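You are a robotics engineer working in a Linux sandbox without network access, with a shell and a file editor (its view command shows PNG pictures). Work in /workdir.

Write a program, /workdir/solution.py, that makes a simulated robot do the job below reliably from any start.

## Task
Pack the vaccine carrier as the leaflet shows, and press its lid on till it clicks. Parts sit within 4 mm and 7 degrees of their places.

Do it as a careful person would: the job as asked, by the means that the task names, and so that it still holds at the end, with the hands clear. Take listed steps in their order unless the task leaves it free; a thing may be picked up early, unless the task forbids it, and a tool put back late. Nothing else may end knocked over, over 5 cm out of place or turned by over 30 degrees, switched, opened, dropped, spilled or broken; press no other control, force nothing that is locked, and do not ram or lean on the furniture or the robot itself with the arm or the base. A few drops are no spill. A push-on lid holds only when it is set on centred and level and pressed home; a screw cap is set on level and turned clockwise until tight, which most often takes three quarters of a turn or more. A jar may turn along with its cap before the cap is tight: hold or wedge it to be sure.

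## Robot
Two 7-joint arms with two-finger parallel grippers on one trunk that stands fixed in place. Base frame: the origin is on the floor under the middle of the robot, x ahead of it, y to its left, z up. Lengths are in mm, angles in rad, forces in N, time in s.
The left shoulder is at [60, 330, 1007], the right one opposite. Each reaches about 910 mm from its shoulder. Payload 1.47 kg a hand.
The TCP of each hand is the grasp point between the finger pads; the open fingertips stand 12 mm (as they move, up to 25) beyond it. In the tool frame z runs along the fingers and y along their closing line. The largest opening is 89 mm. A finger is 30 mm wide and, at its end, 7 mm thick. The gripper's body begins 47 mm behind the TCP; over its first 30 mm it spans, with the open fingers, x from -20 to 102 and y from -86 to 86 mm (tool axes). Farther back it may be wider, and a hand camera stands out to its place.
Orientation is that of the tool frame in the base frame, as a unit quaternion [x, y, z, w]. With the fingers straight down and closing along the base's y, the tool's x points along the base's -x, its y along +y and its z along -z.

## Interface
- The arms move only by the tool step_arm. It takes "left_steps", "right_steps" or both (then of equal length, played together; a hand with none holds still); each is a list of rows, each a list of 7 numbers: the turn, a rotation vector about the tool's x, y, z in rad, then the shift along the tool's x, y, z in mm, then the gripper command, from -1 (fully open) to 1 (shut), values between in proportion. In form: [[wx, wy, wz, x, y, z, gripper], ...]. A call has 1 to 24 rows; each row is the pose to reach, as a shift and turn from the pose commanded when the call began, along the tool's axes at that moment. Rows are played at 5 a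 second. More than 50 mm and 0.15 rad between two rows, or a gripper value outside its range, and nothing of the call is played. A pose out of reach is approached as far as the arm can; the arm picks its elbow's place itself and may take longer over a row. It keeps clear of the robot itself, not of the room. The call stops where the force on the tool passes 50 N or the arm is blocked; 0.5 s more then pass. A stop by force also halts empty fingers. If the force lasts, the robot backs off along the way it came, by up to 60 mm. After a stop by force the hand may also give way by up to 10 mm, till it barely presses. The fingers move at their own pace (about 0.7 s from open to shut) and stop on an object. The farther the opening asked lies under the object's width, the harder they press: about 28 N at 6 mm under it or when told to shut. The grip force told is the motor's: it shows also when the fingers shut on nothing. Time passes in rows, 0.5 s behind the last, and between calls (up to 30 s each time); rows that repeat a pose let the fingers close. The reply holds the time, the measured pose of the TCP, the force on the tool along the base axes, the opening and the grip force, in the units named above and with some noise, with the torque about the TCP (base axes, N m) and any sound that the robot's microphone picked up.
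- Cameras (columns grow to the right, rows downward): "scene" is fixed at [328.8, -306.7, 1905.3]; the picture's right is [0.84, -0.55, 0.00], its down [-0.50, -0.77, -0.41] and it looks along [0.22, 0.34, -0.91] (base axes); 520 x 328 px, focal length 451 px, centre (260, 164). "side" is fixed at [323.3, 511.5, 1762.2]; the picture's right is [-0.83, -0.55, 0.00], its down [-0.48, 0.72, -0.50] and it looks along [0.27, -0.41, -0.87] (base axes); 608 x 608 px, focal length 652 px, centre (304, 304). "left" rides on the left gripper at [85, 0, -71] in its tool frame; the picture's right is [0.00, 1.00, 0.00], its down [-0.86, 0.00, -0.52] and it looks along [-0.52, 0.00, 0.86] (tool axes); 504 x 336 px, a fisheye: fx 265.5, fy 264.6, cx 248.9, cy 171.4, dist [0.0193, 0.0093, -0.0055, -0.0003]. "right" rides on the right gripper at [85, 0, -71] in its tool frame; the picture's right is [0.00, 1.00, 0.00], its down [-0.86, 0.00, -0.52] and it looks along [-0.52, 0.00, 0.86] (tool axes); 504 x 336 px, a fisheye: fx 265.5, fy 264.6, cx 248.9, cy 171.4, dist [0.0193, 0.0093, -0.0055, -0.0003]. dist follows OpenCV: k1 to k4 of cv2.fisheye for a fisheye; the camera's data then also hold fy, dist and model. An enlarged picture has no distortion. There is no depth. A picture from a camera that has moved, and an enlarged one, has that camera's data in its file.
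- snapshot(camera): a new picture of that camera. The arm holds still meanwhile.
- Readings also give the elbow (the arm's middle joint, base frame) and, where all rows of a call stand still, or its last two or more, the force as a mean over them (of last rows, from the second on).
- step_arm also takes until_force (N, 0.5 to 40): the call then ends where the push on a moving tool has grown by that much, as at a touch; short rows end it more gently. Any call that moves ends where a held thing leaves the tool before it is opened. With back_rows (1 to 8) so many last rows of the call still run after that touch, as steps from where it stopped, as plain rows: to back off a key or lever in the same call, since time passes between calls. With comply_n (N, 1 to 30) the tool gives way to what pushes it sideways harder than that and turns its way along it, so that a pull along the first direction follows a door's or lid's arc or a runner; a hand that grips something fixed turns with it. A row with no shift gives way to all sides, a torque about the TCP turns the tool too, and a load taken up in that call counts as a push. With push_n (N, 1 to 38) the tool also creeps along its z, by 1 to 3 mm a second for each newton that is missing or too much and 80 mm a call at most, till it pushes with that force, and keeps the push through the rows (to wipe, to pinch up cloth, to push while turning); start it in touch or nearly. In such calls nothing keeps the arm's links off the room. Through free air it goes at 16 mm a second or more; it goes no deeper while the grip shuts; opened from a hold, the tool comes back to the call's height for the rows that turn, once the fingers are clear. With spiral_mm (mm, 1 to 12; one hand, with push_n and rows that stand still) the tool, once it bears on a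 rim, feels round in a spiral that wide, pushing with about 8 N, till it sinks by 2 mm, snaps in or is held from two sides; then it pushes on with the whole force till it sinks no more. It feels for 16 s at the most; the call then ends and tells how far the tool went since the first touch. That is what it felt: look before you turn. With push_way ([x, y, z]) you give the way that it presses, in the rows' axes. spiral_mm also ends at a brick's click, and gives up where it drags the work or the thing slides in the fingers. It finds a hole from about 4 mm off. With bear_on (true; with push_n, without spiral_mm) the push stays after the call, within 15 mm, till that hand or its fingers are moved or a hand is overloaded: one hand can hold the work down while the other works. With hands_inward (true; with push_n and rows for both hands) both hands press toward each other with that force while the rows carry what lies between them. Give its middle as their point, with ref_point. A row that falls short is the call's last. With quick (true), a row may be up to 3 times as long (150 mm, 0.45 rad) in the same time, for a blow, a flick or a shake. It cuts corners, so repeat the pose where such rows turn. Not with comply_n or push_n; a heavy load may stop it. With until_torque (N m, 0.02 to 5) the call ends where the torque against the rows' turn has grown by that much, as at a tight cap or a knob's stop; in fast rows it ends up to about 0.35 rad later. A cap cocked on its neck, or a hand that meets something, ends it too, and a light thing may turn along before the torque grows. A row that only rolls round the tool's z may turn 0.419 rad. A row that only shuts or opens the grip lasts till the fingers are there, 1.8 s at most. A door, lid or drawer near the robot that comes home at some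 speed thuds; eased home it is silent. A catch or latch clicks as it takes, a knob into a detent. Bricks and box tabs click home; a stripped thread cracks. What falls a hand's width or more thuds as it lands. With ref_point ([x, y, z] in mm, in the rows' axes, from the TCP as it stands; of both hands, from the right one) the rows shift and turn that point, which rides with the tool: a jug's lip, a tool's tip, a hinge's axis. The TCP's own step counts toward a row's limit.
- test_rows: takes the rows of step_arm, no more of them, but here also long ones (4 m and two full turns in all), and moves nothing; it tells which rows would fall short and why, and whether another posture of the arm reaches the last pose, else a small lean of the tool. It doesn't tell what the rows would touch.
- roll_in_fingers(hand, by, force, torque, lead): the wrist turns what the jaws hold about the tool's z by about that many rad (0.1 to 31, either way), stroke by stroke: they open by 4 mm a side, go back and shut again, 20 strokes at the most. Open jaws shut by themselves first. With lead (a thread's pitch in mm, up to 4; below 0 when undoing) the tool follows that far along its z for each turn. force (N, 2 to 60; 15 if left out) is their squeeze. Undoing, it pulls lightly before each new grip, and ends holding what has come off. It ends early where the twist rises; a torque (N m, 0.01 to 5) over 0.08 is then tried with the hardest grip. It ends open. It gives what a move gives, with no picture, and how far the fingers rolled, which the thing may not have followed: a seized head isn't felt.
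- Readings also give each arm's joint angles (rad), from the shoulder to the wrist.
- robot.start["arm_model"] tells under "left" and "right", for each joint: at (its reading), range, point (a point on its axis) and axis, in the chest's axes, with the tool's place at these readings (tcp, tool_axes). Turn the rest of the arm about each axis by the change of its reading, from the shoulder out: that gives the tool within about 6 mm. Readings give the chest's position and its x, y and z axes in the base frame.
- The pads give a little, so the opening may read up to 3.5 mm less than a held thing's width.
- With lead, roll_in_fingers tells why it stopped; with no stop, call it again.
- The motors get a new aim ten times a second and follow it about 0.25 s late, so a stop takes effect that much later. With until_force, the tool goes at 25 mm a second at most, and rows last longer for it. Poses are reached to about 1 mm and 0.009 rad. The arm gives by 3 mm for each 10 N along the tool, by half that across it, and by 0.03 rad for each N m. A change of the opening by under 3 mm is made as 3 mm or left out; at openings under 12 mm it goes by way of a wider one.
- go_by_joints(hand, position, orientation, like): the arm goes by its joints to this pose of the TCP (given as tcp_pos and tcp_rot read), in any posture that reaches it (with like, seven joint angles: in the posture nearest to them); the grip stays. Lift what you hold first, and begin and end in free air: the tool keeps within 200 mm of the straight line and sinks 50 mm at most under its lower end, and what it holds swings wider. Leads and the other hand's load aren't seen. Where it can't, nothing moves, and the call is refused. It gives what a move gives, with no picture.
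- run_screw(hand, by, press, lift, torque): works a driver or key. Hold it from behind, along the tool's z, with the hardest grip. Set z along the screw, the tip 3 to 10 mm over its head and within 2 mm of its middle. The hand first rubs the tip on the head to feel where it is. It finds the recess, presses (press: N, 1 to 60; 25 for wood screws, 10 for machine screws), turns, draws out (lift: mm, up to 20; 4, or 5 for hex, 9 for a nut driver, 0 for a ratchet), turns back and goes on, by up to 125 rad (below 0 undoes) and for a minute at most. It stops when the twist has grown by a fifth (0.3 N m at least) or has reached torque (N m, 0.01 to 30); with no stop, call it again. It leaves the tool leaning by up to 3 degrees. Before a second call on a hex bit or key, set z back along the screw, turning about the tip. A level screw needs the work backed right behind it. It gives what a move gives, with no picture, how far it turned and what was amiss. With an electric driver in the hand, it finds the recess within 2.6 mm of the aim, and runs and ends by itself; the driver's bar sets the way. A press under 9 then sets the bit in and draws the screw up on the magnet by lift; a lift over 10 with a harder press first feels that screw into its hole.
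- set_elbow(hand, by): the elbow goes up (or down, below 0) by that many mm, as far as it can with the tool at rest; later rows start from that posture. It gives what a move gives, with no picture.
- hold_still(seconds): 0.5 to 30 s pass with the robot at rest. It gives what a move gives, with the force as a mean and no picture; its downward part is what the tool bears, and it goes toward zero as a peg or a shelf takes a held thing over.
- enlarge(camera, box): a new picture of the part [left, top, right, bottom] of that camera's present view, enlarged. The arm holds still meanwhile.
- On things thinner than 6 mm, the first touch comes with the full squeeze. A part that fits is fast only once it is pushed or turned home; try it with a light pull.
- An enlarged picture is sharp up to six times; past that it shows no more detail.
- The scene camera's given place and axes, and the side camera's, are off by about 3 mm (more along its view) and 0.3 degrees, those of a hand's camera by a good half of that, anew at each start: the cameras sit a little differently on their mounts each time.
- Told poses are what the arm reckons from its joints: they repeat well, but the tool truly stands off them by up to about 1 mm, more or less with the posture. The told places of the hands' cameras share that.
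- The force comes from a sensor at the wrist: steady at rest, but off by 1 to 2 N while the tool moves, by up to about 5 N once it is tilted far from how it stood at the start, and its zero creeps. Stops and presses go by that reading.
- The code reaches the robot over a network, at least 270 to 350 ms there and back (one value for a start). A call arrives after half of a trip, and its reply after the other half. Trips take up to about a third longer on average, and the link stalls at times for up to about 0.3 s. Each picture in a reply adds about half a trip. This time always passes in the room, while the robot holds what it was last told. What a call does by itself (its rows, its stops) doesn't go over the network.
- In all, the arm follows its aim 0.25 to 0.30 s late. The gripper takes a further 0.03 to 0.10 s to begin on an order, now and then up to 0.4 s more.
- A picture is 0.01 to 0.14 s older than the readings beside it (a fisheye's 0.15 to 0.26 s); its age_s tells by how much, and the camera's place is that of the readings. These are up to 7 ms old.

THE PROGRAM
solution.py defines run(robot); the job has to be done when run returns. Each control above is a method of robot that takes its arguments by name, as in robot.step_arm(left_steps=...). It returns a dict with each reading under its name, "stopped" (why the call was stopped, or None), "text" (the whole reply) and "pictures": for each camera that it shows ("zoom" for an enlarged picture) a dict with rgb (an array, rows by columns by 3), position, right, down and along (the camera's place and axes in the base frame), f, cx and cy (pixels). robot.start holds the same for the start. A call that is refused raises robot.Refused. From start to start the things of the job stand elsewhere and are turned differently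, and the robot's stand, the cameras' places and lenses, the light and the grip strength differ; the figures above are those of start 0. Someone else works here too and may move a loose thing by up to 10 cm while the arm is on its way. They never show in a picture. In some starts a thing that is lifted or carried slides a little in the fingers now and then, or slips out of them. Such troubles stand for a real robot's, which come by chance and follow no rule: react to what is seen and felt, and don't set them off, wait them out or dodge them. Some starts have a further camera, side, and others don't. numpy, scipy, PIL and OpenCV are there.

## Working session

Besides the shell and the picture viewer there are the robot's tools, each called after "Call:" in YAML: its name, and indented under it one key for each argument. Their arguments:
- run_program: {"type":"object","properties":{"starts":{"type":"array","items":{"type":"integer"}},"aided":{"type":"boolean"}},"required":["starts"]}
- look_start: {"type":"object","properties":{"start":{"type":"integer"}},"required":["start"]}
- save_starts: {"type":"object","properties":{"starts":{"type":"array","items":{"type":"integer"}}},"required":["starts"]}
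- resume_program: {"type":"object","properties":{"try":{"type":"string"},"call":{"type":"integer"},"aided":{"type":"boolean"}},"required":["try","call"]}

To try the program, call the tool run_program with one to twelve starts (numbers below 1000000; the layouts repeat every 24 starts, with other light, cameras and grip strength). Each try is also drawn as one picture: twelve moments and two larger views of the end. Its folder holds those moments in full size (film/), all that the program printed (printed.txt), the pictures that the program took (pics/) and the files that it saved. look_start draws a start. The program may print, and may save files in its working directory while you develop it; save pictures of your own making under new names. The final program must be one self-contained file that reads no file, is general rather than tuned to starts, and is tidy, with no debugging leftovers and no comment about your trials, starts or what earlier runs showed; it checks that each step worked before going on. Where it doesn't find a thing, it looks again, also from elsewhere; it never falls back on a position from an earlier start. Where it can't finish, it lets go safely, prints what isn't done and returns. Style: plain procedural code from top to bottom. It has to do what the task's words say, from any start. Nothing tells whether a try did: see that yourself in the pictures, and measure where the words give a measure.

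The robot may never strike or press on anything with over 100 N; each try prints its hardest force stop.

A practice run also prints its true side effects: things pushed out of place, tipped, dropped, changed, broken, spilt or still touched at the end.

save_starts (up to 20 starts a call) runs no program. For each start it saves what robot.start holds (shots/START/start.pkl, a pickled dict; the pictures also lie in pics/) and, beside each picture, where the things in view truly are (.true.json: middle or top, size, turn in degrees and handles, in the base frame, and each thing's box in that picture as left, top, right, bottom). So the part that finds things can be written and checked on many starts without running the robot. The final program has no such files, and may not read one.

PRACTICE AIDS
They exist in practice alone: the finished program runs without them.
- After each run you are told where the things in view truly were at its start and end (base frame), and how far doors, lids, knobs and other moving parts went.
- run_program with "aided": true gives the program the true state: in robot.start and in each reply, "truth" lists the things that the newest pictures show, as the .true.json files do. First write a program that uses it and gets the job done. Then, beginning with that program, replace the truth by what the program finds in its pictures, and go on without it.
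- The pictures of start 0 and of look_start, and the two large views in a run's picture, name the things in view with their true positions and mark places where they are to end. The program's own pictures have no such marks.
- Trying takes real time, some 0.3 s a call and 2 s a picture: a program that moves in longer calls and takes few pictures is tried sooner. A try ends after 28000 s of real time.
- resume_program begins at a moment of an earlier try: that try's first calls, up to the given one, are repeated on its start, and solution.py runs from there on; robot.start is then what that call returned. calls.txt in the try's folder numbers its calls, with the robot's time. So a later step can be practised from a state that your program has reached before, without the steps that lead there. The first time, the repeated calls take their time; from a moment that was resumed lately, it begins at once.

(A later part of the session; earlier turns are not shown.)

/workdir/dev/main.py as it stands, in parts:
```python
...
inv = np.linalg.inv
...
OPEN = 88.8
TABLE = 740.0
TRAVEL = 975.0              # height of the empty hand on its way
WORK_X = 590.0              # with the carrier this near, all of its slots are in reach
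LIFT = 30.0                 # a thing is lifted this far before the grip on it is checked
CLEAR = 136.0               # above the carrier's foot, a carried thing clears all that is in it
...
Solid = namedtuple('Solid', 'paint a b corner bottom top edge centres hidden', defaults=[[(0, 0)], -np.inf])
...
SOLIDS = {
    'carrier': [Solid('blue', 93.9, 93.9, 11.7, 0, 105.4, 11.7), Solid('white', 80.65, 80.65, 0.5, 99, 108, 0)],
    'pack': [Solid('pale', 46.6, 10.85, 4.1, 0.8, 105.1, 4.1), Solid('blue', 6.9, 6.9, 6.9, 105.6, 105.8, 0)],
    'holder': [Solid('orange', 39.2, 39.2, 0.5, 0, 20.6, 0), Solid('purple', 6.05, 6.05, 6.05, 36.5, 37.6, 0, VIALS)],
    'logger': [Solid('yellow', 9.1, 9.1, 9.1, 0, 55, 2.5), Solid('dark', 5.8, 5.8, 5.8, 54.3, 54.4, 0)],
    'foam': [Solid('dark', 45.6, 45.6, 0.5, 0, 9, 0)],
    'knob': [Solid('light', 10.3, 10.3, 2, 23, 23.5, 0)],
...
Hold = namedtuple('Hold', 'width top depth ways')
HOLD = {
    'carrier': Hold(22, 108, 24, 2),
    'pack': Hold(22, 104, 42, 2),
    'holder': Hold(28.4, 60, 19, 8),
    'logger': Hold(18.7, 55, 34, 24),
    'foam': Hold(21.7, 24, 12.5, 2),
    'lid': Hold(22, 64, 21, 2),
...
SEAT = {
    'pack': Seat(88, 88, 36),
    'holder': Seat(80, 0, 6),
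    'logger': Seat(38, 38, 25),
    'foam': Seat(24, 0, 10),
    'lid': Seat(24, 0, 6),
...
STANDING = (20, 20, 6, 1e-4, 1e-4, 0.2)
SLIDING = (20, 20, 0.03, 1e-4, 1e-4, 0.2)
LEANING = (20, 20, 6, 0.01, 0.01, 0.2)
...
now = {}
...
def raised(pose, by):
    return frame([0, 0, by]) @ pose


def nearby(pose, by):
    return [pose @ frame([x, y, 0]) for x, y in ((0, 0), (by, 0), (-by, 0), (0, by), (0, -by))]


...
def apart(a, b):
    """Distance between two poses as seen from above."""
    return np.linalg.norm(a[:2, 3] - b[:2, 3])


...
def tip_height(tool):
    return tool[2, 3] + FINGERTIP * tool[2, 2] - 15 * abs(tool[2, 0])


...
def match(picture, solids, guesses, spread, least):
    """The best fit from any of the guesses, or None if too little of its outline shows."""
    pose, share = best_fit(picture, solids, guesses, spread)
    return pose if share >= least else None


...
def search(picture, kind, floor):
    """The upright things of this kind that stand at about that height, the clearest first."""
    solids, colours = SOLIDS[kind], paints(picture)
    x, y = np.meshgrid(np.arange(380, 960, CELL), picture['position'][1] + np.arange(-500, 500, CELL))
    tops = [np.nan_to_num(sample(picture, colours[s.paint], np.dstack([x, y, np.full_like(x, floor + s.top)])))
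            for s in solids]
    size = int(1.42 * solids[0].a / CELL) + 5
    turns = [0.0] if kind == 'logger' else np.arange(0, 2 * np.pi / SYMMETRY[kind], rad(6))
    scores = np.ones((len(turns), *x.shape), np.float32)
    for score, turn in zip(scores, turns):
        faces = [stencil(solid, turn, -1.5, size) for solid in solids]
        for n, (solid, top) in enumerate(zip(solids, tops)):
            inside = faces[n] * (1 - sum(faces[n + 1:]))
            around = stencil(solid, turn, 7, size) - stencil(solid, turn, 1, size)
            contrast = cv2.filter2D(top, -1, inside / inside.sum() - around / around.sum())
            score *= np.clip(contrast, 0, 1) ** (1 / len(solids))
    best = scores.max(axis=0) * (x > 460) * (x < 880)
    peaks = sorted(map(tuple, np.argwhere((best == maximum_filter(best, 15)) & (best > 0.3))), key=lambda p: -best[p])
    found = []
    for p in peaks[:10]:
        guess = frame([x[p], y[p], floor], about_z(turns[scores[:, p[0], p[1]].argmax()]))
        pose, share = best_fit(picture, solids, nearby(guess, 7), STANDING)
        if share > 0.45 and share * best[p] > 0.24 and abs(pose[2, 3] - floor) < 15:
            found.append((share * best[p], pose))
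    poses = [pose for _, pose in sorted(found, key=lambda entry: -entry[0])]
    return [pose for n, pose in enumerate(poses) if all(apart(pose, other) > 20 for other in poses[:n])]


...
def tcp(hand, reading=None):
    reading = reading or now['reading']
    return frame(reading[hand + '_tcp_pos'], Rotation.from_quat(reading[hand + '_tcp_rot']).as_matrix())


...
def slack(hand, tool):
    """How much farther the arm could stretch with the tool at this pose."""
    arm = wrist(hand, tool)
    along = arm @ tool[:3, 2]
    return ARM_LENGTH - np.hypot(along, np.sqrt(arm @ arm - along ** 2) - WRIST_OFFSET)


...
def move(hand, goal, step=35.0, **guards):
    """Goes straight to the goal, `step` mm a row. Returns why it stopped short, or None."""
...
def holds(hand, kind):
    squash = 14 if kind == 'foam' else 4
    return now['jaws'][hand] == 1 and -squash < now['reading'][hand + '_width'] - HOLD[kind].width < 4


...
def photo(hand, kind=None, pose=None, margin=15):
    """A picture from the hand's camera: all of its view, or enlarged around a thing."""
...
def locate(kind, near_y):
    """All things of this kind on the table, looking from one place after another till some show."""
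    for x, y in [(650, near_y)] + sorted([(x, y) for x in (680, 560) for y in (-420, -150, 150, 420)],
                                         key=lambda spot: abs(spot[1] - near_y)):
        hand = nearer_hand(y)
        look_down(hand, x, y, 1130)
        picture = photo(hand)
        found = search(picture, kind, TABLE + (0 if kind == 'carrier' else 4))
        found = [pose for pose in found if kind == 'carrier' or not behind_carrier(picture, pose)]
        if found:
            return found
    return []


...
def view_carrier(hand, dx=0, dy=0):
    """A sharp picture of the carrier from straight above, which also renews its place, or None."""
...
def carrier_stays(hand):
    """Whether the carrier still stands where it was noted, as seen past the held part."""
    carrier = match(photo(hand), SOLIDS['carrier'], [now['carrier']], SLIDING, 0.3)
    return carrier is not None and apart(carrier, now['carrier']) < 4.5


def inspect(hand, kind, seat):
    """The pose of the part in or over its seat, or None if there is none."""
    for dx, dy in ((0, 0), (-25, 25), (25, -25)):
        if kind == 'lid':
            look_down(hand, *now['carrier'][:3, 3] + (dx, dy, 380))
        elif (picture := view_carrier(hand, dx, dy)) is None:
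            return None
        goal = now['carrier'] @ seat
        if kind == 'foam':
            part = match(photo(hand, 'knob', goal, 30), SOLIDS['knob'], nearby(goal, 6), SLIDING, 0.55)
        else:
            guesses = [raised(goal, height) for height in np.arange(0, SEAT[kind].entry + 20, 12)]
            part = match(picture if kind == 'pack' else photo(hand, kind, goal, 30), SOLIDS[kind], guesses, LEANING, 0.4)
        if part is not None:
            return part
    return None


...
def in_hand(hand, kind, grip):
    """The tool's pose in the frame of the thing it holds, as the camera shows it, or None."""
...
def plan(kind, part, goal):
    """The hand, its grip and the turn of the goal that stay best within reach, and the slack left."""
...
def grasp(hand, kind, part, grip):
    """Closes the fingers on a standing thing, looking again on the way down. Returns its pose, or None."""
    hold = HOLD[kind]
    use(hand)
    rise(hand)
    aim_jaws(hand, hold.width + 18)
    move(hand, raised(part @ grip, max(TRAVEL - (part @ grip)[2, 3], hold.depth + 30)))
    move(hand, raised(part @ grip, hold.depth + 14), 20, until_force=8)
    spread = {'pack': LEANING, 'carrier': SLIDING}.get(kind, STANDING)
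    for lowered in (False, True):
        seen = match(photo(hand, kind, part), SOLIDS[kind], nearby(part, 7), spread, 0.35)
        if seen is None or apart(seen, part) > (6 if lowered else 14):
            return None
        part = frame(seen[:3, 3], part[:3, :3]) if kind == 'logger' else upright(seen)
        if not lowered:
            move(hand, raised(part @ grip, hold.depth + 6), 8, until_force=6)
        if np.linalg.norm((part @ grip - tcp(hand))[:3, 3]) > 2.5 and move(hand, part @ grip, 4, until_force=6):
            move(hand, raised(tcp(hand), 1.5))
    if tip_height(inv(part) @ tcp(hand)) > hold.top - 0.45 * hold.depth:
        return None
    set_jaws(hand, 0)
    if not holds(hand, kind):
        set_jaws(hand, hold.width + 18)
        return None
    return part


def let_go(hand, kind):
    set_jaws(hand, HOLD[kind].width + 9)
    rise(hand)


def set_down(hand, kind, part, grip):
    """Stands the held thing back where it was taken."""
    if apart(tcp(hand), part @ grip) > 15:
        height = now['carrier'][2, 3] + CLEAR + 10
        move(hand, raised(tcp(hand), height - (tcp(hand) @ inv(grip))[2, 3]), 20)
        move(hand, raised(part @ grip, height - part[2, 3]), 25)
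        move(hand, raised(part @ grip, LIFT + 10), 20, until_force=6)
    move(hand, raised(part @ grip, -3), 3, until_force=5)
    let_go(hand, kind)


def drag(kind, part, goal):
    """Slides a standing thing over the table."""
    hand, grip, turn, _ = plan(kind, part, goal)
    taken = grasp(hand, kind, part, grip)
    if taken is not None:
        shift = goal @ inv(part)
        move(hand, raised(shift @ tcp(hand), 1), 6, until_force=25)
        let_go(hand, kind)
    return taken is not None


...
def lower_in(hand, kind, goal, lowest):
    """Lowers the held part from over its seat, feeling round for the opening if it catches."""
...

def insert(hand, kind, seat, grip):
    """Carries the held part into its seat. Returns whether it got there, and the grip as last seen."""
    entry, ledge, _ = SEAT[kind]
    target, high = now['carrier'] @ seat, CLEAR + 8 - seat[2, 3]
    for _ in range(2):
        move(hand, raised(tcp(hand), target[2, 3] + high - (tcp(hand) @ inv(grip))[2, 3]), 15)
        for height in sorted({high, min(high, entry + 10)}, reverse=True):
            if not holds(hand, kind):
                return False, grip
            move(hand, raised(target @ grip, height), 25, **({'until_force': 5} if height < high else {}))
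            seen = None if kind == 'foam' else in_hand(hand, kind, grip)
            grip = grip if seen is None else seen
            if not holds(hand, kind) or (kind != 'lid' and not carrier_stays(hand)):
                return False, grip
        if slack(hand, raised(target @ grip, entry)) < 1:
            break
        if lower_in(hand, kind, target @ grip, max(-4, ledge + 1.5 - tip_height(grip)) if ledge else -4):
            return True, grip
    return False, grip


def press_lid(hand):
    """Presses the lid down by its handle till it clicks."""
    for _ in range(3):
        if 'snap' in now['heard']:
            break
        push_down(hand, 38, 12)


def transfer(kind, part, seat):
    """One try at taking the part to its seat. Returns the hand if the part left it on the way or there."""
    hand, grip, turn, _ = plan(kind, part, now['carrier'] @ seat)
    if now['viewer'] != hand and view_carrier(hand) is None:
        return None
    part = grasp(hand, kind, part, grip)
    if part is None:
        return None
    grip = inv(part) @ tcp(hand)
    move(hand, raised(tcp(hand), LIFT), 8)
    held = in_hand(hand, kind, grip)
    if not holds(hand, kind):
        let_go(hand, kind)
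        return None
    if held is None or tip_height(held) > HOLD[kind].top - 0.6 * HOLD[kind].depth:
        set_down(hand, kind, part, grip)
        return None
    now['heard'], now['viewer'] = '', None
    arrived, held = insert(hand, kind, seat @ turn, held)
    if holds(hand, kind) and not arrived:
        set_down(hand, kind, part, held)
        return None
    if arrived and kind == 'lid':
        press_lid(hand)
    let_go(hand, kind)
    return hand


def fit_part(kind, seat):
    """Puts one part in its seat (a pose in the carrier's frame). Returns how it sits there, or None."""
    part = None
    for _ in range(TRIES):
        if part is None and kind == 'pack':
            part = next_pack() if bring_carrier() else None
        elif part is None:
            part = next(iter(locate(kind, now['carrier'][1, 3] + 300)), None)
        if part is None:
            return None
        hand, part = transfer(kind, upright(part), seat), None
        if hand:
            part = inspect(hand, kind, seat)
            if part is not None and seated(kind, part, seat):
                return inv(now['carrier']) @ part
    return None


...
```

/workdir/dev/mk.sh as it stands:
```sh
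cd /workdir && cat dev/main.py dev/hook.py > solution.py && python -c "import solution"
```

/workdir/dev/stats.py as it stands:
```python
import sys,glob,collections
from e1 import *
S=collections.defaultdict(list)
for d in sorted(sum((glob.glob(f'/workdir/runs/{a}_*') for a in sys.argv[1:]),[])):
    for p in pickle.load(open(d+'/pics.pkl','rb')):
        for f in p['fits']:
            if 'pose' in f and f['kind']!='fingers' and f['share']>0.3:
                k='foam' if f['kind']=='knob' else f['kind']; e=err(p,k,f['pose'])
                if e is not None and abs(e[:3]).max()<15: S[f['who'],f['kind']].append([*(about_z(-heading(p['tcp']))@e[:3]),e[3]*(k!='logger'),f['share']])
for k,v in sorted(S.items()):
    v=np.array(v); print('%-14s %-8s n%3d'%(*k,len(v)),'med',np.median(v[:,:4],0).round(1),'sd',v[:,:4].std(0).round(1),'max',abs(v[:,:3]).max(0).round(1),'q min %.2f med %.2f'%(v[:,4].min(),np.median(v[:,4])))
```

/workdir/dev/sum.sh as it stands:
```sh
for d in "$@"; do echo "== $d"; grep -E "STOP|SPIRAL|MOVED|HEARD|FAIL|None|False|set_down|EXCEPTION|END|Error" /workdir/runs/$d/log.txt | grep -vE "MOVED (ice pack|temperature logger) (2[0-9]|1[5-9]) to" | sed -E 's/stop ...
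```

```bash
cd /workdir && python - <<'E'
s=open('dev/main.py').read()
def rep(a,b):
    global s
    assert s.count(a)==1,(a,s.count(a))
    s=s.replace(a,b)
def between(a,b,new):
    global s
    i=s.index(a); j=s.index(b,i)
    s=s[:i]+new+s[j:]
rep("Solid('orange', 39.2, 39.2, 0.5, 0, 20.6, 0)","Solid('orange', 39, 39, 0.5, 2.5, 20.8, 0)")
rep("Solid('dark', 45.6, 45.6, 0.5, 0, 9, 0)","Solid('dark', 45, 45, 0.5, 0, 10, 0)")
rep("Hold(21.7, 24, 12.5, 2)","Hold(22, 24, 12.5, 2)")
rep("nearby(guess, 7), STANDING)","nearby(guess, 7), SLIDING if kind == 'foam' else STANDING)")
rep("{'pack': LEANING, 'carrier': SLIDING}","{'pack': LEANING, 'carrier': SLIDING, 'foam': SLIDING}")
rep("found = search(picture, kind, TABLE + (0 if kind == 'carrier' else 4))","found = search(picture, kind, TABLE if kind == 'carrier' else now['carrier'][2, 3] + TRAY)")
rep("TABLE = 740.0\n","TABLE = 740.0\nTRAY = 4.5                  # the floors of the tray and the rack, above the table\n")
rep("""        if kind == 'foam':
            part = match(photo(hand, 'knob', goal, 30), SOLIDS['knob'], nearby(goal, 6), SLIDING, 0.55)
""","""        if kind in ('logger', 'foam'):
            top = 'knob' if kind == 'foam' else kind
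            part = match(photo(hand, top, goal, 30), SOLIDS[top], nearby(goal, 6), SLIDING, 0.55)
""")
between("def set_down(","def drag(",'''def carrying_height(kind):
    """So high that the thing still clears the carrier if it slides down in the fingers."""
    return now['carrier'][2, 3] + CLEAR - 8 + HOLD[kind].depth


def lift_clear(hand, kind, grip):
    move(hand, raised(tcp(hand), carrying_height(kind) - (tcp(hand) @ inv(grip))[2, 3]), 15)


def set_down(hand, kind, part, grip):
    """Stands the held thing back where it was taken."""
    goal = part @ grip
    if apart(tcp(hand), goal) > 40:
        lift_clear(hand, kind, grip)
        move(hand, raised(goal, carrying_height(kind) - part[2, 3]), 25)
    if tcp(hand)[2, 3] > goal[2, 3] + LIFT + 15:
        move(hand, raised(goal, LIFT + 10), 20, until_force=6)
    move(hand, raised(goal, -3), 3, until_force=5)
    let_go(hand, kind)


def pick_up(hand, kind, part):
    """Lifts the gripped part, checking the grip on the way. Returns the grip, or None with the hand empty."""
    grip = inv(part) @ tcp(hand)
    for height, step in ((LIFT, 8), (carrying_height(kind) - part[2, 3], 15)):
        move(hand, raised(part @ grip, height), step)
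        seen = in_hand(hand, kind, grip)
        if not holds(hand, kind):
            let_go(hand, kind)
            return None
        if seen is None or tip_height(seen) > HOLD[kind].top - 0.6 * HOLD[kind].depth:
            set_down(hand, kind, part, grip if seen is None else seen)
            return None
        grip = seen
    return grip


''')
between("def insert(hand","def press_lid",'''def insert(hand, kind, seat, grip):
    """Carries the held part into its seat. Returns whether it got there, and the grip as last seen."""
    entry, ledge, _ = SEAT[kind]
    target = now['carrier'] @ seat
    for _ in range(2):
        move(hand, raised(target @ grip, carrying_height(kind) - target[2, 3]), 25)
        for low in (False, True):
            if low:
                move(hand, raised(target @ grip, CLEAR - seat[2, 3]), 10)
                move(hand, raised(target @ grip, min(CLEAR - seat[2, 3], entry + 10)), 5, until_force=5)
            seen = None if kind == 'foam' else in_hand(hand, kind, grip)
            grip = grip if seen is None else seen
            if not holds(hand, kind) or (kind != 'lid' and not carrier_stays(hand)):
                return False, grip
        if slack(hand, raised(target @ grip, entry)) < 1:
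            break
        if lower_in(hand, kind, target @ grip, max(-4, ledge + 1.5 - tip_height(grip)) if ledge else -4):
            return True, grip
        if not holds(hand, kind):
            break
        lift_clear(hand, kind, grip)
    return False, grip


''')
between("def transfer(","def fit_part(",'''def transfer(kind, part, seat):
    """One try at taking the part to its seat. Returns the hand if it parted with it over the carrier."""
    hand, grip, turn, _ = plan(kind, part, now['carrier'] @ seat)
    if now['viewer'] != hand and view_carrier(hand) is None:
        return None
    part = grasp(hand, kind, part, grip)
    grip = None if part is None else pick_up(hand, kind, part)
    if grip is None:
        return None
    now['heard'], now['viewer'] = '', None
    arrived, grip = insert(hand, kind, seat @ turn, grip)
    if holds(hand, kind) and not arrived:
        set_down(hand, kind, part, grip)
        return None
    if arrived and kind == 'lid':
        press_lid(hand)
    let_go(hand, kind)
    return hand if apart(tcp(hand), now['carrier']) < 150 else None


''')
open('dev/main.py','w').write(s)
E
sh dev/mk.sh
```

```text
(no output)
```

Call:
run_program:
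  starts: [4,24,25,26,27,28,29,30,31,32,33,34]
  aided: true

```text
start 4: the program ran to its end; ended at 586 s after 315 calls; force stops 0; side effects: none; picture: runs/013_start4/film.png
truly, at the start (base frame, mm): vaccine carrier middle [724.0, 88.0, 794.0], turned -94.0 degrees; ice pack middle [611.0, -132.0, 797.0], turned -88.0 degrees; ice pack middle [667.0, -131.0, 797.0], turned -88.0 degrees; ice pack middle [723.0, -129.0, 797.0], turned -88.0 degrees; ice pack middle [779.0, -128.0, 797.0], turned -88.0 degrees; vial holder middle [595.0, 426.0, 774.0], turned -87.0 degrees; temperature logger middle [599.0, 350.0, 771.0], turned -87.0 degrees; foam pad middle [603.0, 268.0, 756.0], turned -87.0 degrees; carrier lid middle [764.0, 355.0, 776.0], turned -87.0 degrees; green t-shirt middle [647.0, -413.0, 792.0], its own corners (two of the hem, then the upper outer ends) [[757.0, -388.0, 795.0], [754.0, -464.0, 789.0], [675.0, -480.0, 791.0], [678.0, -351.0, 792.0]], the middle of its top edge [759.0, -411.0, 791.0], 28% lying open
truly, at the end (base frame, mm): vaccine carrier middle [595.0, 87.0, 794.0], turned -90.0 degrees; ice pack middle [655.0, 88.0, 812.0], turned -90.0 degrees; ice pack middle [595.0, 28.0, 812.0], turned -180.0 degrees; ice pack middle [597.0, 146.0, 812.0], turned -180.0 degrees; ice pack middle [535.0, 85.0, 812.0], turned -91.0 degrees; vial holder middle [595.0, 88.0, 790.0], turned -90.0 degrees; temperature logger middle [596.0, 88.0, 809.0], turned -117.0 degrees; foam pad middle [596.0, 87.0, 852.0], turned -90.0 degrees; carrier lid middle [595.0, 87.0, 872.0], turned -90.0 degrees; green t-shirt middle [647.0, -413.0, 792.0], its own corners (two of the hem, then the upper outer ends) [[757.0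, -388.0, 795.0], [754.0, -464.0, 789.0], [675.0, -480.0, 791.0], [678.0, -351.0, 792.0]], the middle of its top edge [759.0, -411.0, 791.0], 28% lying open; folded green t-shirt middle [666.0, -410.0, 771.0], turned -89.0 degrees; folded green t-shirt middle [665.0, -419.0, 750.0], turned -91.0 degrees; white kit tray middle [704.0, 351.0, 744.0], turned -87.0 degrees
The carrier is packed and its lid clicked home.

start 24: the program ran to its end; ended at 503 s after 266 calls; force stops 0; side effects: none; picture: runs/013_start24/film.png
truly, at the start (base frame, mm): vaccine carrier middle [674.0, 57.0, 794.0], turned -117.0 degrees; ice pack middle [594.0, -188.0, 797.0], turned -89.0 degrees; ice pack middle [650.0, -187.0, 797.0], turned -89.0 degrees; ice pack middle [706.0, -186.0, 797.0], turned -89.0 degrees; ice pack middle [762.0, -186.0, 797.0], turned -89.0 degrees; vial holder middle [596.0, 428.0, 774.0], turned -92.0 degrees; temperature logger middle [593.0, 353.0, 771.0], turned -92.0 degrees; foam pad middle [590.0, 271.0, 756.0], turned -92.0 degrees; carrier lid middle [758.0, 342.0, 776.0], turned -92.0 degrees; white kit tray middle [698.0, 345.0, 744.0], turned -92.0 degrees; green t-shirt middle [647.0, -413.0, 792.0], its own corners (two of the hem, then the upper outer ends) [[758.0, -388.0, 795.0], [754.0, -464.0, 789.0], [675.0, -480.0, 791.0], [678.0, -351.0, 792.0]], the middle of its top edge [759.0, -411.0, 791.0], 28% lying open
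truly, at the end (base frame, mm): vaccine carrier middle [591.0, 54.0, 794.0], turned -90.0 degrees; ice pack middle [650.0, 54.0, 812.0], turned -90.0 degrees; ice pack middle [591.0, -5.0, 812.0], turned -180.0 degrees; ice pack middle [592.0, 114.0, 812.0], turned 179.0 degrees; ice pack middle [531.0, 53.0, 812.0], turned -90.0 degrees; vial holder middle [590.0, 55.0, 790.0], turned -90.0 degrees; temperature logger middle [590.0, 56.0, 809.0], turned -124.0 degrees; foam pad middle [591.0, 55.0, 852.0], turned -90.0 degrees; carrier lid middle [591.0, 54.0, 872.0], turned 90.0 degrees; green t-shirt middle [647.0, -413.0, 792.0], its own corners (two of the hem, then the upper outer ends) [[758.0, -388.0, 795.0], [754.0, -464.0, 789.0], [675.0, -480.0, 791.0], [678.0, -351.0, 792.0]], the middle of its top edge [759.0, -411.0, 791.0], 28% lying open; folded green t-shirt middle [666.0, -410.0, 771.0], turned -89.0 degrees; folded green t-shirt middle [665.0, -418.0, 750.0], turned -91.0 degrees; white kit tray middle [698.0, 345.0, 744.0], turned -92.0 degrees; ice pack rack middle [678.0, -187.0, 755.0], turned -89.0 degrees
The carrier is packed and its lid clicked home.

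start 25: the program ran to its end; ended at 507 s after 274 calls; force stops 0; side effects: none; picture: runs/013_start25/film.png
truly, at the start (base frame, mm): vaccine carrier middle [692.0, -8.0, 794.0], turned -88.0 degrees; ice pack middle [614.0, -239.0, 797.0], turned -74.0 degrees; ice pack middle [668.0, -224.0, 797.0], turned -74.0 degrees; ice pack middle [721.0, -208.0, 797.0], turned -74.0 degrees; ice pack middle [775.0, -193.0, 797.0], turned -74.0 degrees; vial holder middle [601.0, 389.0, 774.0], turned -88.0 degrees; temperature logger middle [639.0, 305.0, 771.0], turned -9.0 degrees; foam pad middle [606.0, 231.0, 756.0], turned -88.0 degrees; carrier lid middle [768.0, 314.0, 776.0], turned -88.0 degrees; green t-shirt middle [647.0, -463.0, 792.0], its own corners (two of the hem, then the upper outer ends) [[757.0, -438.0, 795.0], [754.0, -514.0, 789.0], [675.0, -530.0, 791.0], [678.0, -401.0, 792.0]], the middle of its top edge [759.0, -461.0, 791.0], 28% lying open; folded green t-shirt middle [666.0, -460.0, 771.0], turned -89.0 degrees; folded green t-shirt middle [665.0, -469.0, 750.0], turned -91.0 degrees; white kit tray middle [708.0, 313.0, 744.0], turned -88.0 degrees
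truly, at the end (base frame, mm): vaccine carrier middle [592.0, -8.0, 794.0], turned -90.0 degrees; ice pack middle [654.0, -8.0, 812.0], turned 90.0 degrees; ice pack middle [594.0, -67.0, 812.0], turned 0.0 degrees; ice pack middle [592.0, 51.0, 812.0], turned 0.0 degrees; ice pack middle [533.0, -8.0, 812.0], turned 91.0 degrees; vial holder middle [591.0, -8.0, 790.0], turned -90.0 degrees; temperature logger middle [591.0, -8.0, 809.0], turned -38.0 degrees; foam pad middle [592.0, -8.0, 852.0], turned -90.0 degrees; carrier lid middle [592.0, -8.0, 872.0], turned -90.0 degrees; green t-shirt middle [647.0, -463.0, 792.0], its own corners (two of the hem, then the upper outer ends) [[757.0, -438.0, 795.0], [754.0, -514.0, 789.0], [675.0, -530.0, 791.0], [678.0, -401.0, 792.0]], the middle of its top edge [759.0, -461.0, 791.0], 28% lying open; folded green t-shirt middle [666.0, -460.0, 771.0], turned -89.0 degrees; folded green t-shirt middle [665.0, -469.0, 750.0], turned -91.0 degrees; white kit tray middle [708.0, 313.0, 744.0], turned -88.0 degrees; ice pack rack middle [673.0, -222.0, 755.0], turned -74.0 degrees
The carrier is packed and its lid clicked home.

start 26: the program ran to its end; ended at 458 s after 259 calls; force stops 0; side effects: none; picture: runs/013_start26/film.png
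truly, at the start (base frame, mm): vaccine carrier middle [672.0, -21.0, 794.0], turned -87.0 degrees; ice pack middle [610.0, -218.0, 797.0], turned -117.0 degrees; ice pack middle [660.0, -244.0, 797.0], turned -117.0 degrees; ice pack middle [710.0, -270.0, 797.0], turned -117.0 degrees; ice pack middle [759.0, -295.0, 797.0], turned -117.0 degrees; vial holder middle [605.0, 328.0, 774.0], turned -88.0 degrees; temperature logger middle [608.0, 252.0, 771.0], turned -88.0 degrees; foam pad middle [611.0, 170.0, 756.0], turned -88.0 degrees; carrier lid middle [773.0, 254.0, 776.0], turned -88.0 degrees; white kit tray middle [713.0, 252.0, 744.0], turned -88.0 degrees; green t-shirt middle [647.0, -513.0, 792.0], its own corners (two of the hem, then the upper outer ends) [[758.0, -488.0, 795.0], [754.0, -564.0, 789.0], [675.0, -580.0, 791.0], [678.0, -451.0, 792.0]], the middle of its top edge [759.0, -511.0, 791.0], 28% lying open
truly, at the end (base frame, mm): vaccine carrier middle [592.0, -20.0, 794.0], turned -90.0 degrees; ice pack middle [651.0, -20.0, 812.0], turned -90.0 degrees; ice pack middle [593.0, -80.0, 812.0], turned -180.0 degrees; ice pack middle [592.0, 38.0, 812.0], turned -180.0 degrees; ice pack middle [533.0, -20.0, 812.0], turned -90.0 degrees; vial holder middle [591.0, -19.0, 790.0], turned -90.0 degrees; temperature logger middle [591.0, -19.0, 809.0], turned -103.0 degrees; foam pad middle [591.0, -21.0, 852.0], turned -90.0 degrees; carrier lid middle [592.0, -20.0, 872.0], turned -90.0 degrees; green t-shirt middle [647.0, -513.0, 792.0], its own corners (two of the hem, then the upper outer ends) [[758.0, -488.0, 795.0], [754.0, -564.0, 789.0], [675.0, -580.0, 791.0], [678.0, -451.0, 792.0]], the middle of its top edge [759.0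, -511.0, 791.0], 28% lying open; folded green t-shirt middle [666.0, -510.0, 771.0], turned -89.0 degrees; folded green t-shirt middle [665.0, -518.0, 750.0], turned -91.0 degrees; ice pack rack middle [685.0, -257.0, 755.0], turned -117.0 degrees; white kit tray middle [713.0, 252.0, 744.0], turned -88.0 degrees
The carrier is packed and its lid clicked home.

start 27: the program ran to its end; ended at 479 s after 273 calls; force stops 0; side effects: none; picture: runs/013_start27/film.png
truly, at the start (base frame, mm): vaccine carrier middle [703.0, -156.0, 794.0], turned -91.0 degrees; ice pack middle [596.0, -349.0, 797.0], turned -84.0 degrees; ice pack middle [651.0, -343.0, 797.0], turned -84.0 degrees; ice pack middle [707.0, -337.0, 797.0], turned -84.0 degrees; ice pack middle [763.0, -332.0, 797.0], turned -84.0 degrees; vial holder middle [577.0, 189.0, 774.0], turned -85.0 degrees; temperature logger middle [605.0, 111.0, 771.0], turned -24.0 degrees; foam pad middle [590.0, 32.0, 756.0], turned -85.0 degrees; carrier lid middle [748.0, 123.0, 776.0], turned -85.0 degrees; white kit tray middle [688.0, 118.0, 744.0], turned -85.0 degrees
truly, at the end (base frame, mm): vaccine carrier middle [594.0, -160.0, 794.0], turned -90.0 degrees; ice pack middle [653.0, -158.0, 812.0], turned 90.0 degrees; ice pack middle [596.0, -220.0, 812.0], turned 2.0 degrees; ice pack middle [594.0, -101.0, 812.0], turned 0.0 degrees; ice pack middle [535.0, -161.0, 812.0], turned 90.0 degrees; vial holder middle [595.0, -161.0, 790.0], turned -90.0 degrees; temperature logger middle [595.0, -161.0, 809.0], turned -52.0 degrees; foam pad middle [594.0, -159.0, 852.0], turned -90.0 degrees; carrier lid middle [594.0, -160.0, 872.0], turned -90.0 degrees; green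 t-shirt middle [647.0, -613.0, 792.0], its own corners (two of the hem, then the upper outer ends) [[757.0, -588.0, 795.0], [754.0, -664.0, 789.0], [675.0, -680.0, 791.0], [678.0, -551.0, 792.0]], the middle of its top edge [759.0, -611.0, 791.0], 28% lying open; folded green t-shirt middle [666.0, -610.0, 771.0], turned -89.0 degrees; ice pack rack middle [679.0, -340.0, 755.0], turned -84.0 degrees; folded green t-shirt middle [665.0, -619.0, 750.0], turned -91.0 degrees
The carrier is packed and its lid clicked home.

start 28: the program ran to its end; ended at 559 s after 308 calls; force stops 0; side effects: none; picture: runs/013_start28/film.png
truly, at the start (base frame, mm): vaccine carrier middle [724.0, 88.0, 794.0], turned -94.0 degrees; ice pack middle [611.0, -132.0, 797.0], turned -88.0 degrees; ice pack middle [667.0, -131.0, 797.0], turned -88.0 degrees; ice pack middle [723.0, -129.0, 797.0], turned -88.0 degrees; ice pack middle [779.0, -128.0, 797.0], turned -88.0 degrees; vial holder middle [595.0, 426.0, 774.0], turned -87.0 degrees; temperature logger middle [599.0, 350.0, 771.0], turned -87.0 degrees; foam pad middle [603.0, 268.0, 756.0], turned -87.0 degrees; carrier lid middle [764.0, 355.0, 776.0], turned -87.0 degrees; green t-shirt middle [647.0, -413.0, 792.0], its own corners (two of the hem, then the upper outer ends) [[757.0, -388.0, 795.0], [754.0, -464.0, 789.0], [675.0, -480.0, 791.0], [678.0, -351.0, 792.0]], the middle of its top edge [759.0, -411.0, 791.0], 28% lying open; folded green t-shirt middle [666.0, -410.0, 771.0], turned -89.0 degrees; folded green t-shirt middle [665.0, -419.0, 750.0], turned -91.0 degrees; white kit tray middle [704.0, 351.0, 744.0], turned -87.0 degrees
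truly, at the end (base frame, mm): vaccine carrier middle [593.0, 88.0, 794.0], turned -90.0 degrees; ice pack middle [651.0, 89.0, 812.0], turned -90.0 degrees; ice pack middle [591.0, 26.0, 812.0], turned 180.0 degrees; ice pack middle [592.0, 147.0, 812.0], turned 179.0 degrees; ice pack middle [533.0, 88.0, 812.0], turned -89.0 degrees; vial holder middle [593.0, 88.0, 790.0], turned -90.0 degrees; temperature logger middle [593.0, 88.0, 809.0], turned -114.0 degrees; foam pad middle [593.0, 88.0, 852.0], turned -90.0 degrees; carrier lid middle [593.0, 88.0, 872.0], turned -90.0 degrees; green t-shirt middle [647.0, -413.0, 792.0], its own corners (two of the hem, then the upper outer ends) [[757.0, -388.0, 795.0], [754.0, -464.0, 789.0], [675.0, -480.0, 791.0], [678.0, -351.0, 792.0]], the middle of its top edge [759.0, -411.0, 791.0], 28% lying open; folded green t-shirt middle [666.0, -410.0, 771.0], turned -89.0 degrees; folded green t-shirt middle [665.0, -419.0, 750.0], turned -91.0 degrees; white kit tray middle [704.0, 351.0, 744.0], turned -87.0 degrees; ice pack rack middle [674.0, -130.0, 755.0], turned -88.0 degrees
The carrier is packed and its lid clicked home.

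start 29: the program ran to its end; ended at 542 s after 303 calls; force stops 0; side effects: none; picture: runs/013_start29/film.png
truly, at the start (base frame, mm): vaccine carrier middle [661.0, 27.0, 794.0], turned -96.0 degrees; ice pack middle [595.0, -224.0, 797.0], turned -72.0 degrees; ice pack middle [648.0, -207.0, 797.0], turned -72.0 degrees; ice pack middle [702.0, -190.0, 797.0], turned -72.0 degrees; ice pack middle [755.0, -172.0, 797.0], turned -72.0 degrees; vial holder middle [572.0, 374.0, 774.0], turned -80.0 degrees; temperature logger middle [618.0, 306.0, 771.0], turned 102.0 degrees; foam pad middle [599.0, 219.0, 756.0], turned -80.0 degrees; carrier lid middle [748.0, 324.0, 776.0], turned -80.0 degrees; green t-shirt middle [647.0, -463.0, 792.0], its own corners (two of the hem, then the upper outer ends) [[757.0, -438.0, 795.0], [754.0, -514.0, 789.0], [675.0, -530.0, 791.0], [678.0, -401.0, 792.0]], the middle of its top edge [759.0, -461.0, 791.0], 28% lying open; folded green t-shirt middle [666.0, -460.0, 771.0], turned -89.0 degrees; folded green t-shirt middle [665.0, -469.0, 750.0], turned -91.0 degrees; white kit tray middle [689.0, 314.0, 744.0], turned -80.0 degrees
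truly, at the end (base frame, mm): vaccine carrier middle [593.0, 27.0, 794.0], turned -90.0 degrees; ice pack middle [654.0, 26.0, 812.0], turned 90.0 degrees; ice pack middle [594.0, -34.0, 812.0], turned 1.0 degrees; ice pack middle [592.0, 87.0, 812.0], turned 0.0 degrees; ice pack middle [533.0, 28.0, 812.0], turned 89.0 degrees; vial holder middle [593.0, 26.0, 790.0], turned -90.0 degrees; temperature logger middle [593.0, 26.0, 809.0], turned 69.0 degrees; foam pad middle [593.0, 28.0, 852.0], turned -90.0 degrees; carrier lid middle [593.0, 27.0, 872.0], turned -90.0 degrees; green t-shirt middle [647.0, -463.0, 792.0], its own corners (two of the hem, then the upper outer ends) [[757.0, -438.0, 795.0], [754.0, -514.0, 789.0], [675.0, -530.0, 791.0], [678.0, -401.0, 792.0]], the middle of its top edge [759.0, -461.0, 791.0], 28% lying open; folded green t-shirt middle [666.0, -460.0, 771.0], turned -89.0 degrees; folded green t-shirt middle [665.0, -469.0, 750.0], turned -91.0 degrees; white kit tray middle [689.0, 314.0, 744.0], turned -80.0 degrees; ice pack rack middle [665.0, -202.0, 755.0], turned -72.0 degrees
The carrier is packed and its lid clicked home.

start 30: the program ran to its end; ended at 523 s after 284 calls; force stops 0; side effects: none; picture: runs/013_start30/film.png
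truly, at the start (base frame, mm): vaccine carrier middle [716.0, 80.0, 794.0], turned -81.0 degrees; ice pack middle [601.0, -185.0, 797.0], turned -85.0 degrees; ice pack middle [657.0, -180.0, 797.0], turned -85.0 degrees; ice pack middle [712.0, -176.0, 797.0], turned -85.0 degrees; ice pack middle [768.0, -172.0, 797.0], turned -85.0 degrees; vial holder middle [593.0, 435.0, 774.0], turned -91.0 degrees; temperature logger middle [633.0, 358.0, 771.0], turned 56.0 degrees; foam pad middle [590.0, 277.0, 756.0], turned -91.0 degrees; carrier lid middle [757.0, 352.0, 776.0], turned -91.0 degrees; green t-shirt middle [647.0, -413.0, 792.0], its own corners (two of the hem, then the upper outer ends) [[757.0, -388.0, 795.0], [754.0, -464.0, 789.0], [675.0, -480.0, 791.0], [678.0, -351.0, 792.0]], the middle of its top edge [759.0, -411.0, 791.0], 28% lying open; folded green t-shirt middle [666.0, -410.0, 771.0], turned -89.0 degrees; folded green t-shirt middle [665.0, -419.0, 750.0], turned -91.0 degrees; white kit tray middle [697.0, 353.0, 744.0], turned -91.0 degrees
truly, at the end (base frame, mm): vaccine carrier middle [593.0, 79.0, 794.0], turned -90.0 degrees; ice pack middle [654.0, 81.0, 812.0], turned -89.0 degrees; ice pack middle [594.0, 20.0, 812.0], turned 180.0 degrees; ice pack middle [592.0, 139.0, 812.0], turned -180.0 degrees; ice pack middle [535.0, 78.0, 812.0], turned -90.0 degrees; vial holder middle [593.0, 80.0, 790.0], turned -89.0 degrees; temperature logger middle [592.0, 80.0, 809.0], turned 22.0 degrees; foam pad middle [593.0, 79.0, 852.0], turned -89.0 degrees; carrier lid middle [593.0, 79.0, 872.0], turned 91.0 degrees; green t-shirt middle [647.0, -413.0, 792.0], its own corners (two of the hem, then the upper outer ends) [[757.0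, -388.0, 795.0], [754.0, -464.0, 789.0], [675.0, -480.0, 791.0], [678.0, -351.0, 792.0]], the middle of its top edge [759.0, -411.0, 791.0], 28% lying open; folded green t-shirt middle [666.0, -410.0, 771.0], turned -89.0 degrees; folded green t-shirt middle [665.0, -419.0, 750.0], turned -91.0 degrees; white kit tray middle [697.0, 353.0, 744.0], turned -91.0 degrees; ice pack rack middle [668.0, -180.0, 755.0], turned -85.0 degrees
The carrier is packed and its lid clicked home.

start 31: the program ran to its end; ended at 493 s after 271 calls; force stops 0; side effects: none; picture: runs/013_start31/film.png
truly, at the start (base frame, mm): vaccine carrier middle [661.0, -120.0, 794.0], turned -99.0 degrees; ice pack middle [601.0, -395.0, 797.0], turned -83.0 degrees; ice pack middle [657.0, -389.0, 797.0], turned -83.0 degrees; ice pack middle [712.0, -382.0, 797.0], turned -83.0 degrees; ice pack middle [768.0, -375.0, 797.0], turned -83.0 degrees; vial holder middle [585.0, 227.0, 774.0], turned -89.0 degrees; temperature logger middle [630.0, 146.0, 771.0], turned -123.0 degrees; foam pad middle [588.0, 69.0, 756.0], turned -89.0 degrees; carrier lid middle [752.0, 150.0, 776.0], turned -89.0 degrees; white kit tray middle [692.0, 149.0, 744.0], turned -89.0 degrees
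truly, at the end (base frame, mm): vaccine carrier middle [591.0, -122.0, 794.0], turned -90.0 degrees; ice pack middle [650.0, -121.0, 812.0], turned 91.0 degrees; ice pack middle [591.0, -181.0, 812.0], turned 1.0 degrees; ice pack middle [591.0, -62.0, 812.0], turned 1.0 degrees; ice pack middle [531.0, -122.0, 812.0], turned 90.0 degrees; vial holder middle [591.0, -124.0, 790.0], turned -90.0 degrees; temperature logger middle [591.0, -124.0, 809.0], turned -152.0 degrees; foam pad middle [591.0, -124.0, 852.0], turned -90.0 degrees; carrier lid middle [591.0, -122.0, 872.0], turned -90.0 degrees; green t-shirt middle [647.0, -613.0, 792.0], its own corners (two of the hem, then the upper outer ends) [[757.0, -588.0, 795.0], [754.0, -664.0, 789.0], [675.0, -680.0, 791.0], [678.0, -551.0, 792.0]], the middle of its top edge [759.0, -611.0, 791.0], 28% lying open; ice pack rack middle [684.0, -385.0, 755.0], turned -83.0 degrees; folded green t-shirt middle [666.0, -610.0, 771.0], turned -89.0 degrees; folded green t-shirt middle [665.0, -619.0, 750.0], turned -91.0 degrees; white kit tray middle [692.0, 149.0, 744.0], turned -89.0 degrees
The carrier is packed and its lid clicked home.

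start 32: the program ran to its end; ended at 519 s after 280 calls; force stops 0; side effects: none; picture: runs/013_start32/film.png
truly, at the start (base frame, mm): vaccine carrier middle [726.0, 85.0, 794.0], turned -98.0 degrees; ice pack middle [618.0, -108.0, 797.0], turned -96.0 degrees; ice pack middle [674.0, -114.0, 797.0], turned -96.0 degrees; ice pack middle [730.0, -119.0, 797.0], turned -96.0 degrees; ice pack middle [785.0, -125.0, 797.0], turned -96.0 degrees; vial holder middle [590.0, 425.0, 774.0], turned -90.0 degrees; temperature logger middle [613.0, 357.0, 771.0], turned -7.0 degrees; foam pad middle [590.0, 267.0, 756.0], turned -90.0 degrees; carrier lid middle [755.0, 345.0, 776.0], turned -90.0 degrees; green t-shirt middle [647.0, -413.0, 792.0], its own corners (two of the hem, then the upper outer ends) [[757.0, -388.0, 795.0], [754.0, -464.0, 789.0], [675.0, -480.0, 791.0], [678.0, -351.0, 792.0]], the middle of its top edge [759.0, -411.0, 791.0], 28% lying open
truly, at the end (base frame, mm): vaccine carrier middle [594.0, 83.0, 794.0], turned -90.0 degrees; ice pack middle [653.0, 83.0, 812.0], turned -90.0 degrees; ice pack middle [594.0, 22.0, 812.0], turned 180.0 degrees; ice pack middle [594.0, 143.0, 812.0], turned -180.0 degrees; ice pack middle [535.0, 82.0, 812.0], turned -89.0 degrees; vial holder middle [593.0, 84.0, 790.0], turned -90.0 degrees; temperature logger middle [593.0, 83.0, 809.0], turned -43.0 degrees; foam pad middle [594.0, 84.0, 852.0], turned -90.0 degrees; carrier lid middle [594.0, 83.0, 872.0], turned 90.0 degrees; green t-shirt middle [647.0, -413.0, 792.0], its own corners (two of the hem, then the upper outer ends) [[757.0, -388.0, 795.0], [754.0, -464.0, 789.0], [675.0, -480.0, 791.0], [678.0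, -351.0, 792.0]], the middle of its top edge [759.0, -411.0, 791.0], 28% lying open; folded green t-shirt middle [666.0, -410.0, 771.0], turned -89.0 degrees; folded green t-shirt middle [665.0, -419.0, 750.0], turned -91.0 degrees; white kit tray middle [695.0, 345.0, 744.0], turned -90.0 degrees
The carrier is packed and its lid clicked home.

start 33: the program ran to its end; ended at 536 s after 289 calls; force stops 0; side effects: none; picture: runs/013_start33/film.png
truly, at the start (base frame, mm): vaccine carrier middle [686.0, -64.0, 794.0], turned -92.0 degrees; ice pack middle [600.0, -257.0, 797.0], turned -93.0 degrees; ice pack middle [656.0, -260.0, 797.0], turned -93.0 degrees; ice pack middle [712.0, -263.0, 797.0], turned -93.0 degrees; ice pack middle [768.0, -266.0, 797.0], turned -93.0 degrees; vial holder middle [614.0, 328.0, 774.0], turned -95.0 degrees; temperature logger middle [608.0, 252.0, 771.0], turned -95.0 degrees; foam pad middle [601.0, 170.0, 756.0], turned -95.0 degrees; carrier lid middle [772.0, 234.0, 776.0], turned -95.0 degrees; green t-shirt middle [647.0, -513.0, 792.0], its own corners (two of the hem, then the upper outer ends) [[757.0, -488.0, 795.0], [754.0, -564.0, 789.0], [675.0, -580.0, 791.0], [678.0, -451.0, 792.0]], the middle of its top edge [759.0, -511.0, 791.0], 28% lying open; white kit tray middle [712.0, 239.0, 744.0], turned -95.0 degrees; folded green t-shirt middle [666.0, -510.0, 771.0], turned -89.0 degrees; folded green t-shirt middle [665.0, -519.0, 750.0], turned -91.0 degrees
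truly, at the end (base frame, mm): vaccine carrier middle [593.0, -65.0, 794.0], turned -89.0 degrees; ice pack middle [652.0, -65.0, 812.0], turned -89.0 degrees; ice pack middle [592.0, -127.0, 812.0], turned -179.0 degrees; ice pack middle [593.0, -5.0, 812.0], turned -179.0 degrees; ice pack middle [534.0, -65.0, 812.0], turned -89.0 degrees; vial holder middle [594.0, -65.0, 790.0], turned -89.0 degrees; temperature logger middle [594.0, -65.0, 809.0], turned -112.0 degrees; foam pad middle [592.0, -65.0, 852.0], turned 0.0 degrees; carrier lid middle [593.0, -65.0, 872.0], turned -89.0 degrees; green t-shirt middle [647.0, -513.0, 792.0], its own corners (two of the hem, then the upper outer ends) [[757.0, -488.0, 795.0], [754.0, -564.0, 789.0], [675.0, -580.0, 791.0], [678.0, -451.0, 792.0]], the middle of its top edge [759.0, -511.0, 791.0], 28% lying open; folded green t-shirt middle [666.0, -510.0, 771.0], turned -89.0 degrees; folded green t-shirt middle [665.0, -519.0, 750.0], turned -91.0 degrees; ice pack rack middle [684.0, -262.0, 755.0], turned -93.0 degrees; white kit tray middle [712.0, 239.0, 744.0], turned -95.0 degrees
The carrier is packed and its lid clicked home.

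start 34: the program ran to its end; ended at 501 s after 277 calls; force stops 0; side effects: none; picture: runs/013_start34/film.png
truly, at the start (base frame, mm): vaccine carrier middle [715.0, 92.0, 794.0], turned -90.0 degrees; ice pack middle [616.0, -136.0, 797.0], turned -117.0 degrees; ice pack middle [666.0, -162.0, 797.0], turned -117.0 degrees; ice pack middle [716.0, -187.0, 797.0], turned -117.0 degrees; ice pack middle [766.0, -212.0, 797.0], turned -117.0 degrees; vial holder middle [596.0, 425.0, 774.0], turned -88.0 degrees; temperature logger middle [584.0, 338.0, 771.0], turned -148.0 degrees; foam pad middle [601.0, 267.0, 756.0], turned -88.0 degrees; carrier lid middle [763.0, 350.0, 776.0], turned -88.0 degrees
truly, at the end (base frame, mm): vaccine carrier middle [593.0, 92.0, 794.0], turned -90.0 degrees; ice pack middle [651.0, 91.0, 812.0], turned -89.0 degrees; ice pack middle [595.0, 32.0, 812.0], turned -180.0 degrees; ice pack middle [594.0, 150.0, 812.0], turned -180.0 degrees; ice pack middle [533.0, 91.0, 812.0], turned -89.0 degrees; vial holder middle [593.0, 93.0, 790.0], turned -90.0 degrees; temperature logger middle [593.0, 94.0, 809.0], turned 178.0 degrees; foam pad middle [594.0, 92.0, 852.0], turned -89.0 degrees; carrier lid middle [593.0, 92.0, 872.0], turned -89.0 degrees; green t-shirt middle [647.0, -413.0, 792.0], its own corners (two of the hem, then the upper outer ends) [[758.0, -388.0, 795.0], [754.0, -464.0, 789.0], [675.0, -480.0, 791.0], [678.0, -351.0, 792.0]], the middle of its top edge [759.0, -411.0, 791.0], 28% lying open; folded green t-shirt middle [666.0, -410.0, 771.0], turned -89.0 degrees; folded green t-shirt middle [665.0, -418.0, 750.0], turned -91.0 degrees; white kit tray middle [703.0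, 348.0, 744.0], turned -88.0 degrees; ice pack rack middle [691.0, -174.0, 755.0], turned -117.0 degrees
The carrier is packed and its lid clicked home.
```

```bash
cd /workdir && cp dev/main.py dev/main_v3.py; for d in $(ls runs | grep ^013); do sh dev/sum.sh $d | grep -vE "HEARD snap|END|touch|< set_down" | cut -c1-150 | head -10; done; cd dev; python stats.py 013 | cut -c1-140 | grep -E "foam|holder|logger|carrier|knob"
```

```text
== 013_start24
== 013_start25
[212 t=396] MOVED temperature logger 14 to [591.0, -8.0, 809.0] -38.0 0
== 013_start26
== 013_start27
[168 t=296] STOP stopped in row 4 (left hand): it sank and bears again, or is held from two sides; the comm [([589.4, -153.5, 829.1], [0.3, -0.4, 0.0]
[168 t=296] SPIRAL t: 296.0 left_tcp_pos: [589.4, -153.5, 829.1] left_tcp_rot: [0.923, -0.376, 0.08, 0.031] left_contact_force: [0.3, -0.4, 0.0] left_
== 013_start28
[36 t=78] > set_down left pack
[248 t=454] < grasp None
== 013_start29
[64 t=126] > set_down right pack
[79 t=154] > set_down right pack
== 013_start30
== 013_start31
== 013_start32
[4 t=9] match find_mount fingers q 0.65 FAIL [518.9, -450.4, 1017.8] yaw 0.1 tilt 15.1 
== 013_start33
[211 t=376] < grasp None
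[221 t=401] < grasp None
[231 t=426] < grasp None
== 013_start34
[105 t=201] MOVED ice pack 12 to [592.0, 151.0, 812.0] -179.0 0
[212 t=390] MOVED foam pad 30 to [594.0, 296.0, 756.0] -89.0 0
[219 t=398] < grasp None
== 013_start4
[141 t=279] STOP stopped in row 5 (right hand): the held thing left the tool; the commanded pose is now the [([758.6, -142.9, 924.3], [0.2, -0.4, -0.5
[141 t=279] in_hand None w 0.0 gf 16.9
[251 t=473] > set_down left foam
[253 t=477] MOVED foam pad 6 to [607.0, 268.0, 756.0] -87.0 0
carrier_stays  carrier  n168 med [ 0.4  0.2 -0.6  0. ] sd [0.6 1.1 0.6 0.3] max [2.2 3.7 1.9] q min 0.46 med 0.72
grasp          carrier  n 24 med [ 0.2  0.   0.4 -0.1] sd [0.8 1.1 0.5 0.3] max [1.6 1.9 1.3] q min 0.50 med 0.60
grasp          foam     n 34 med [-0.4  0.   0.  -0.1] sd [2.6 2.2 0.5 0.2] max [ 7.6 10.4  1.2] q min 0.48 med 0.62
grasp          holder   n 24 med [-0.9  0.4  0.8 -0.1] sd [0.6 0.8 0.6 0.2] max [2.1 1.8 1.8] q min 0.47 med 0.65
grasp          logger   n 24 med [0.  0.4 1.7 0. ] sd [0.5 0.7 0.8 0. ] max [1.2 1.7 3.4] q min 0.41 med 0.74
in_hand        foam     n 25 med [-0.2  0.1 -0.3 -0.1] sd [0.9 0.7 2.1 0.3] max [3.8 1.6 9.4] q min 0.61 med 0.72
in_hand        holder   n 48 med [-0.8  0.3  0.6 -0.1] sd [0.5 0.6 0.6 0.3] max [1.7 1.8 1.8] q min 0.57 med 0.63
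in_hand        logger   n 48 med [-0.2  0.1  0.5  0. ] sd [0.6 0.7 0.8 0. ] max [2.  1.4 2. ] q min 0.38 med 0.60
inspect        holder   n 12 med [-0.8  0.3 -0.8  0. ] sd [0.7 0.8 1.2 0.3] max [1.8 1.9 2.8] q min 0.50 med 0.59
inspect        knob     n 12 med [-0.5  0.5 -0.8  0.2] sd [0.5 0.6 0.5 0.3] max [1.2 0.8 1.9] q min 0.57 med 0.91
inspect        logger   n 12 med [-0.3  0.1 -0.2  0. ] sd [0.5 0.8 0.5 0. ] max [1.4 1.3 1.2] q min 0.94 med 1.00
view_carrier   carrier  n117 med [-0.4 -0.3 -0.6  0. ] sd [0.7 0.8 0.5 0.3] max [1.7 1.9 1.9] q min 0.94 med 0.96
```

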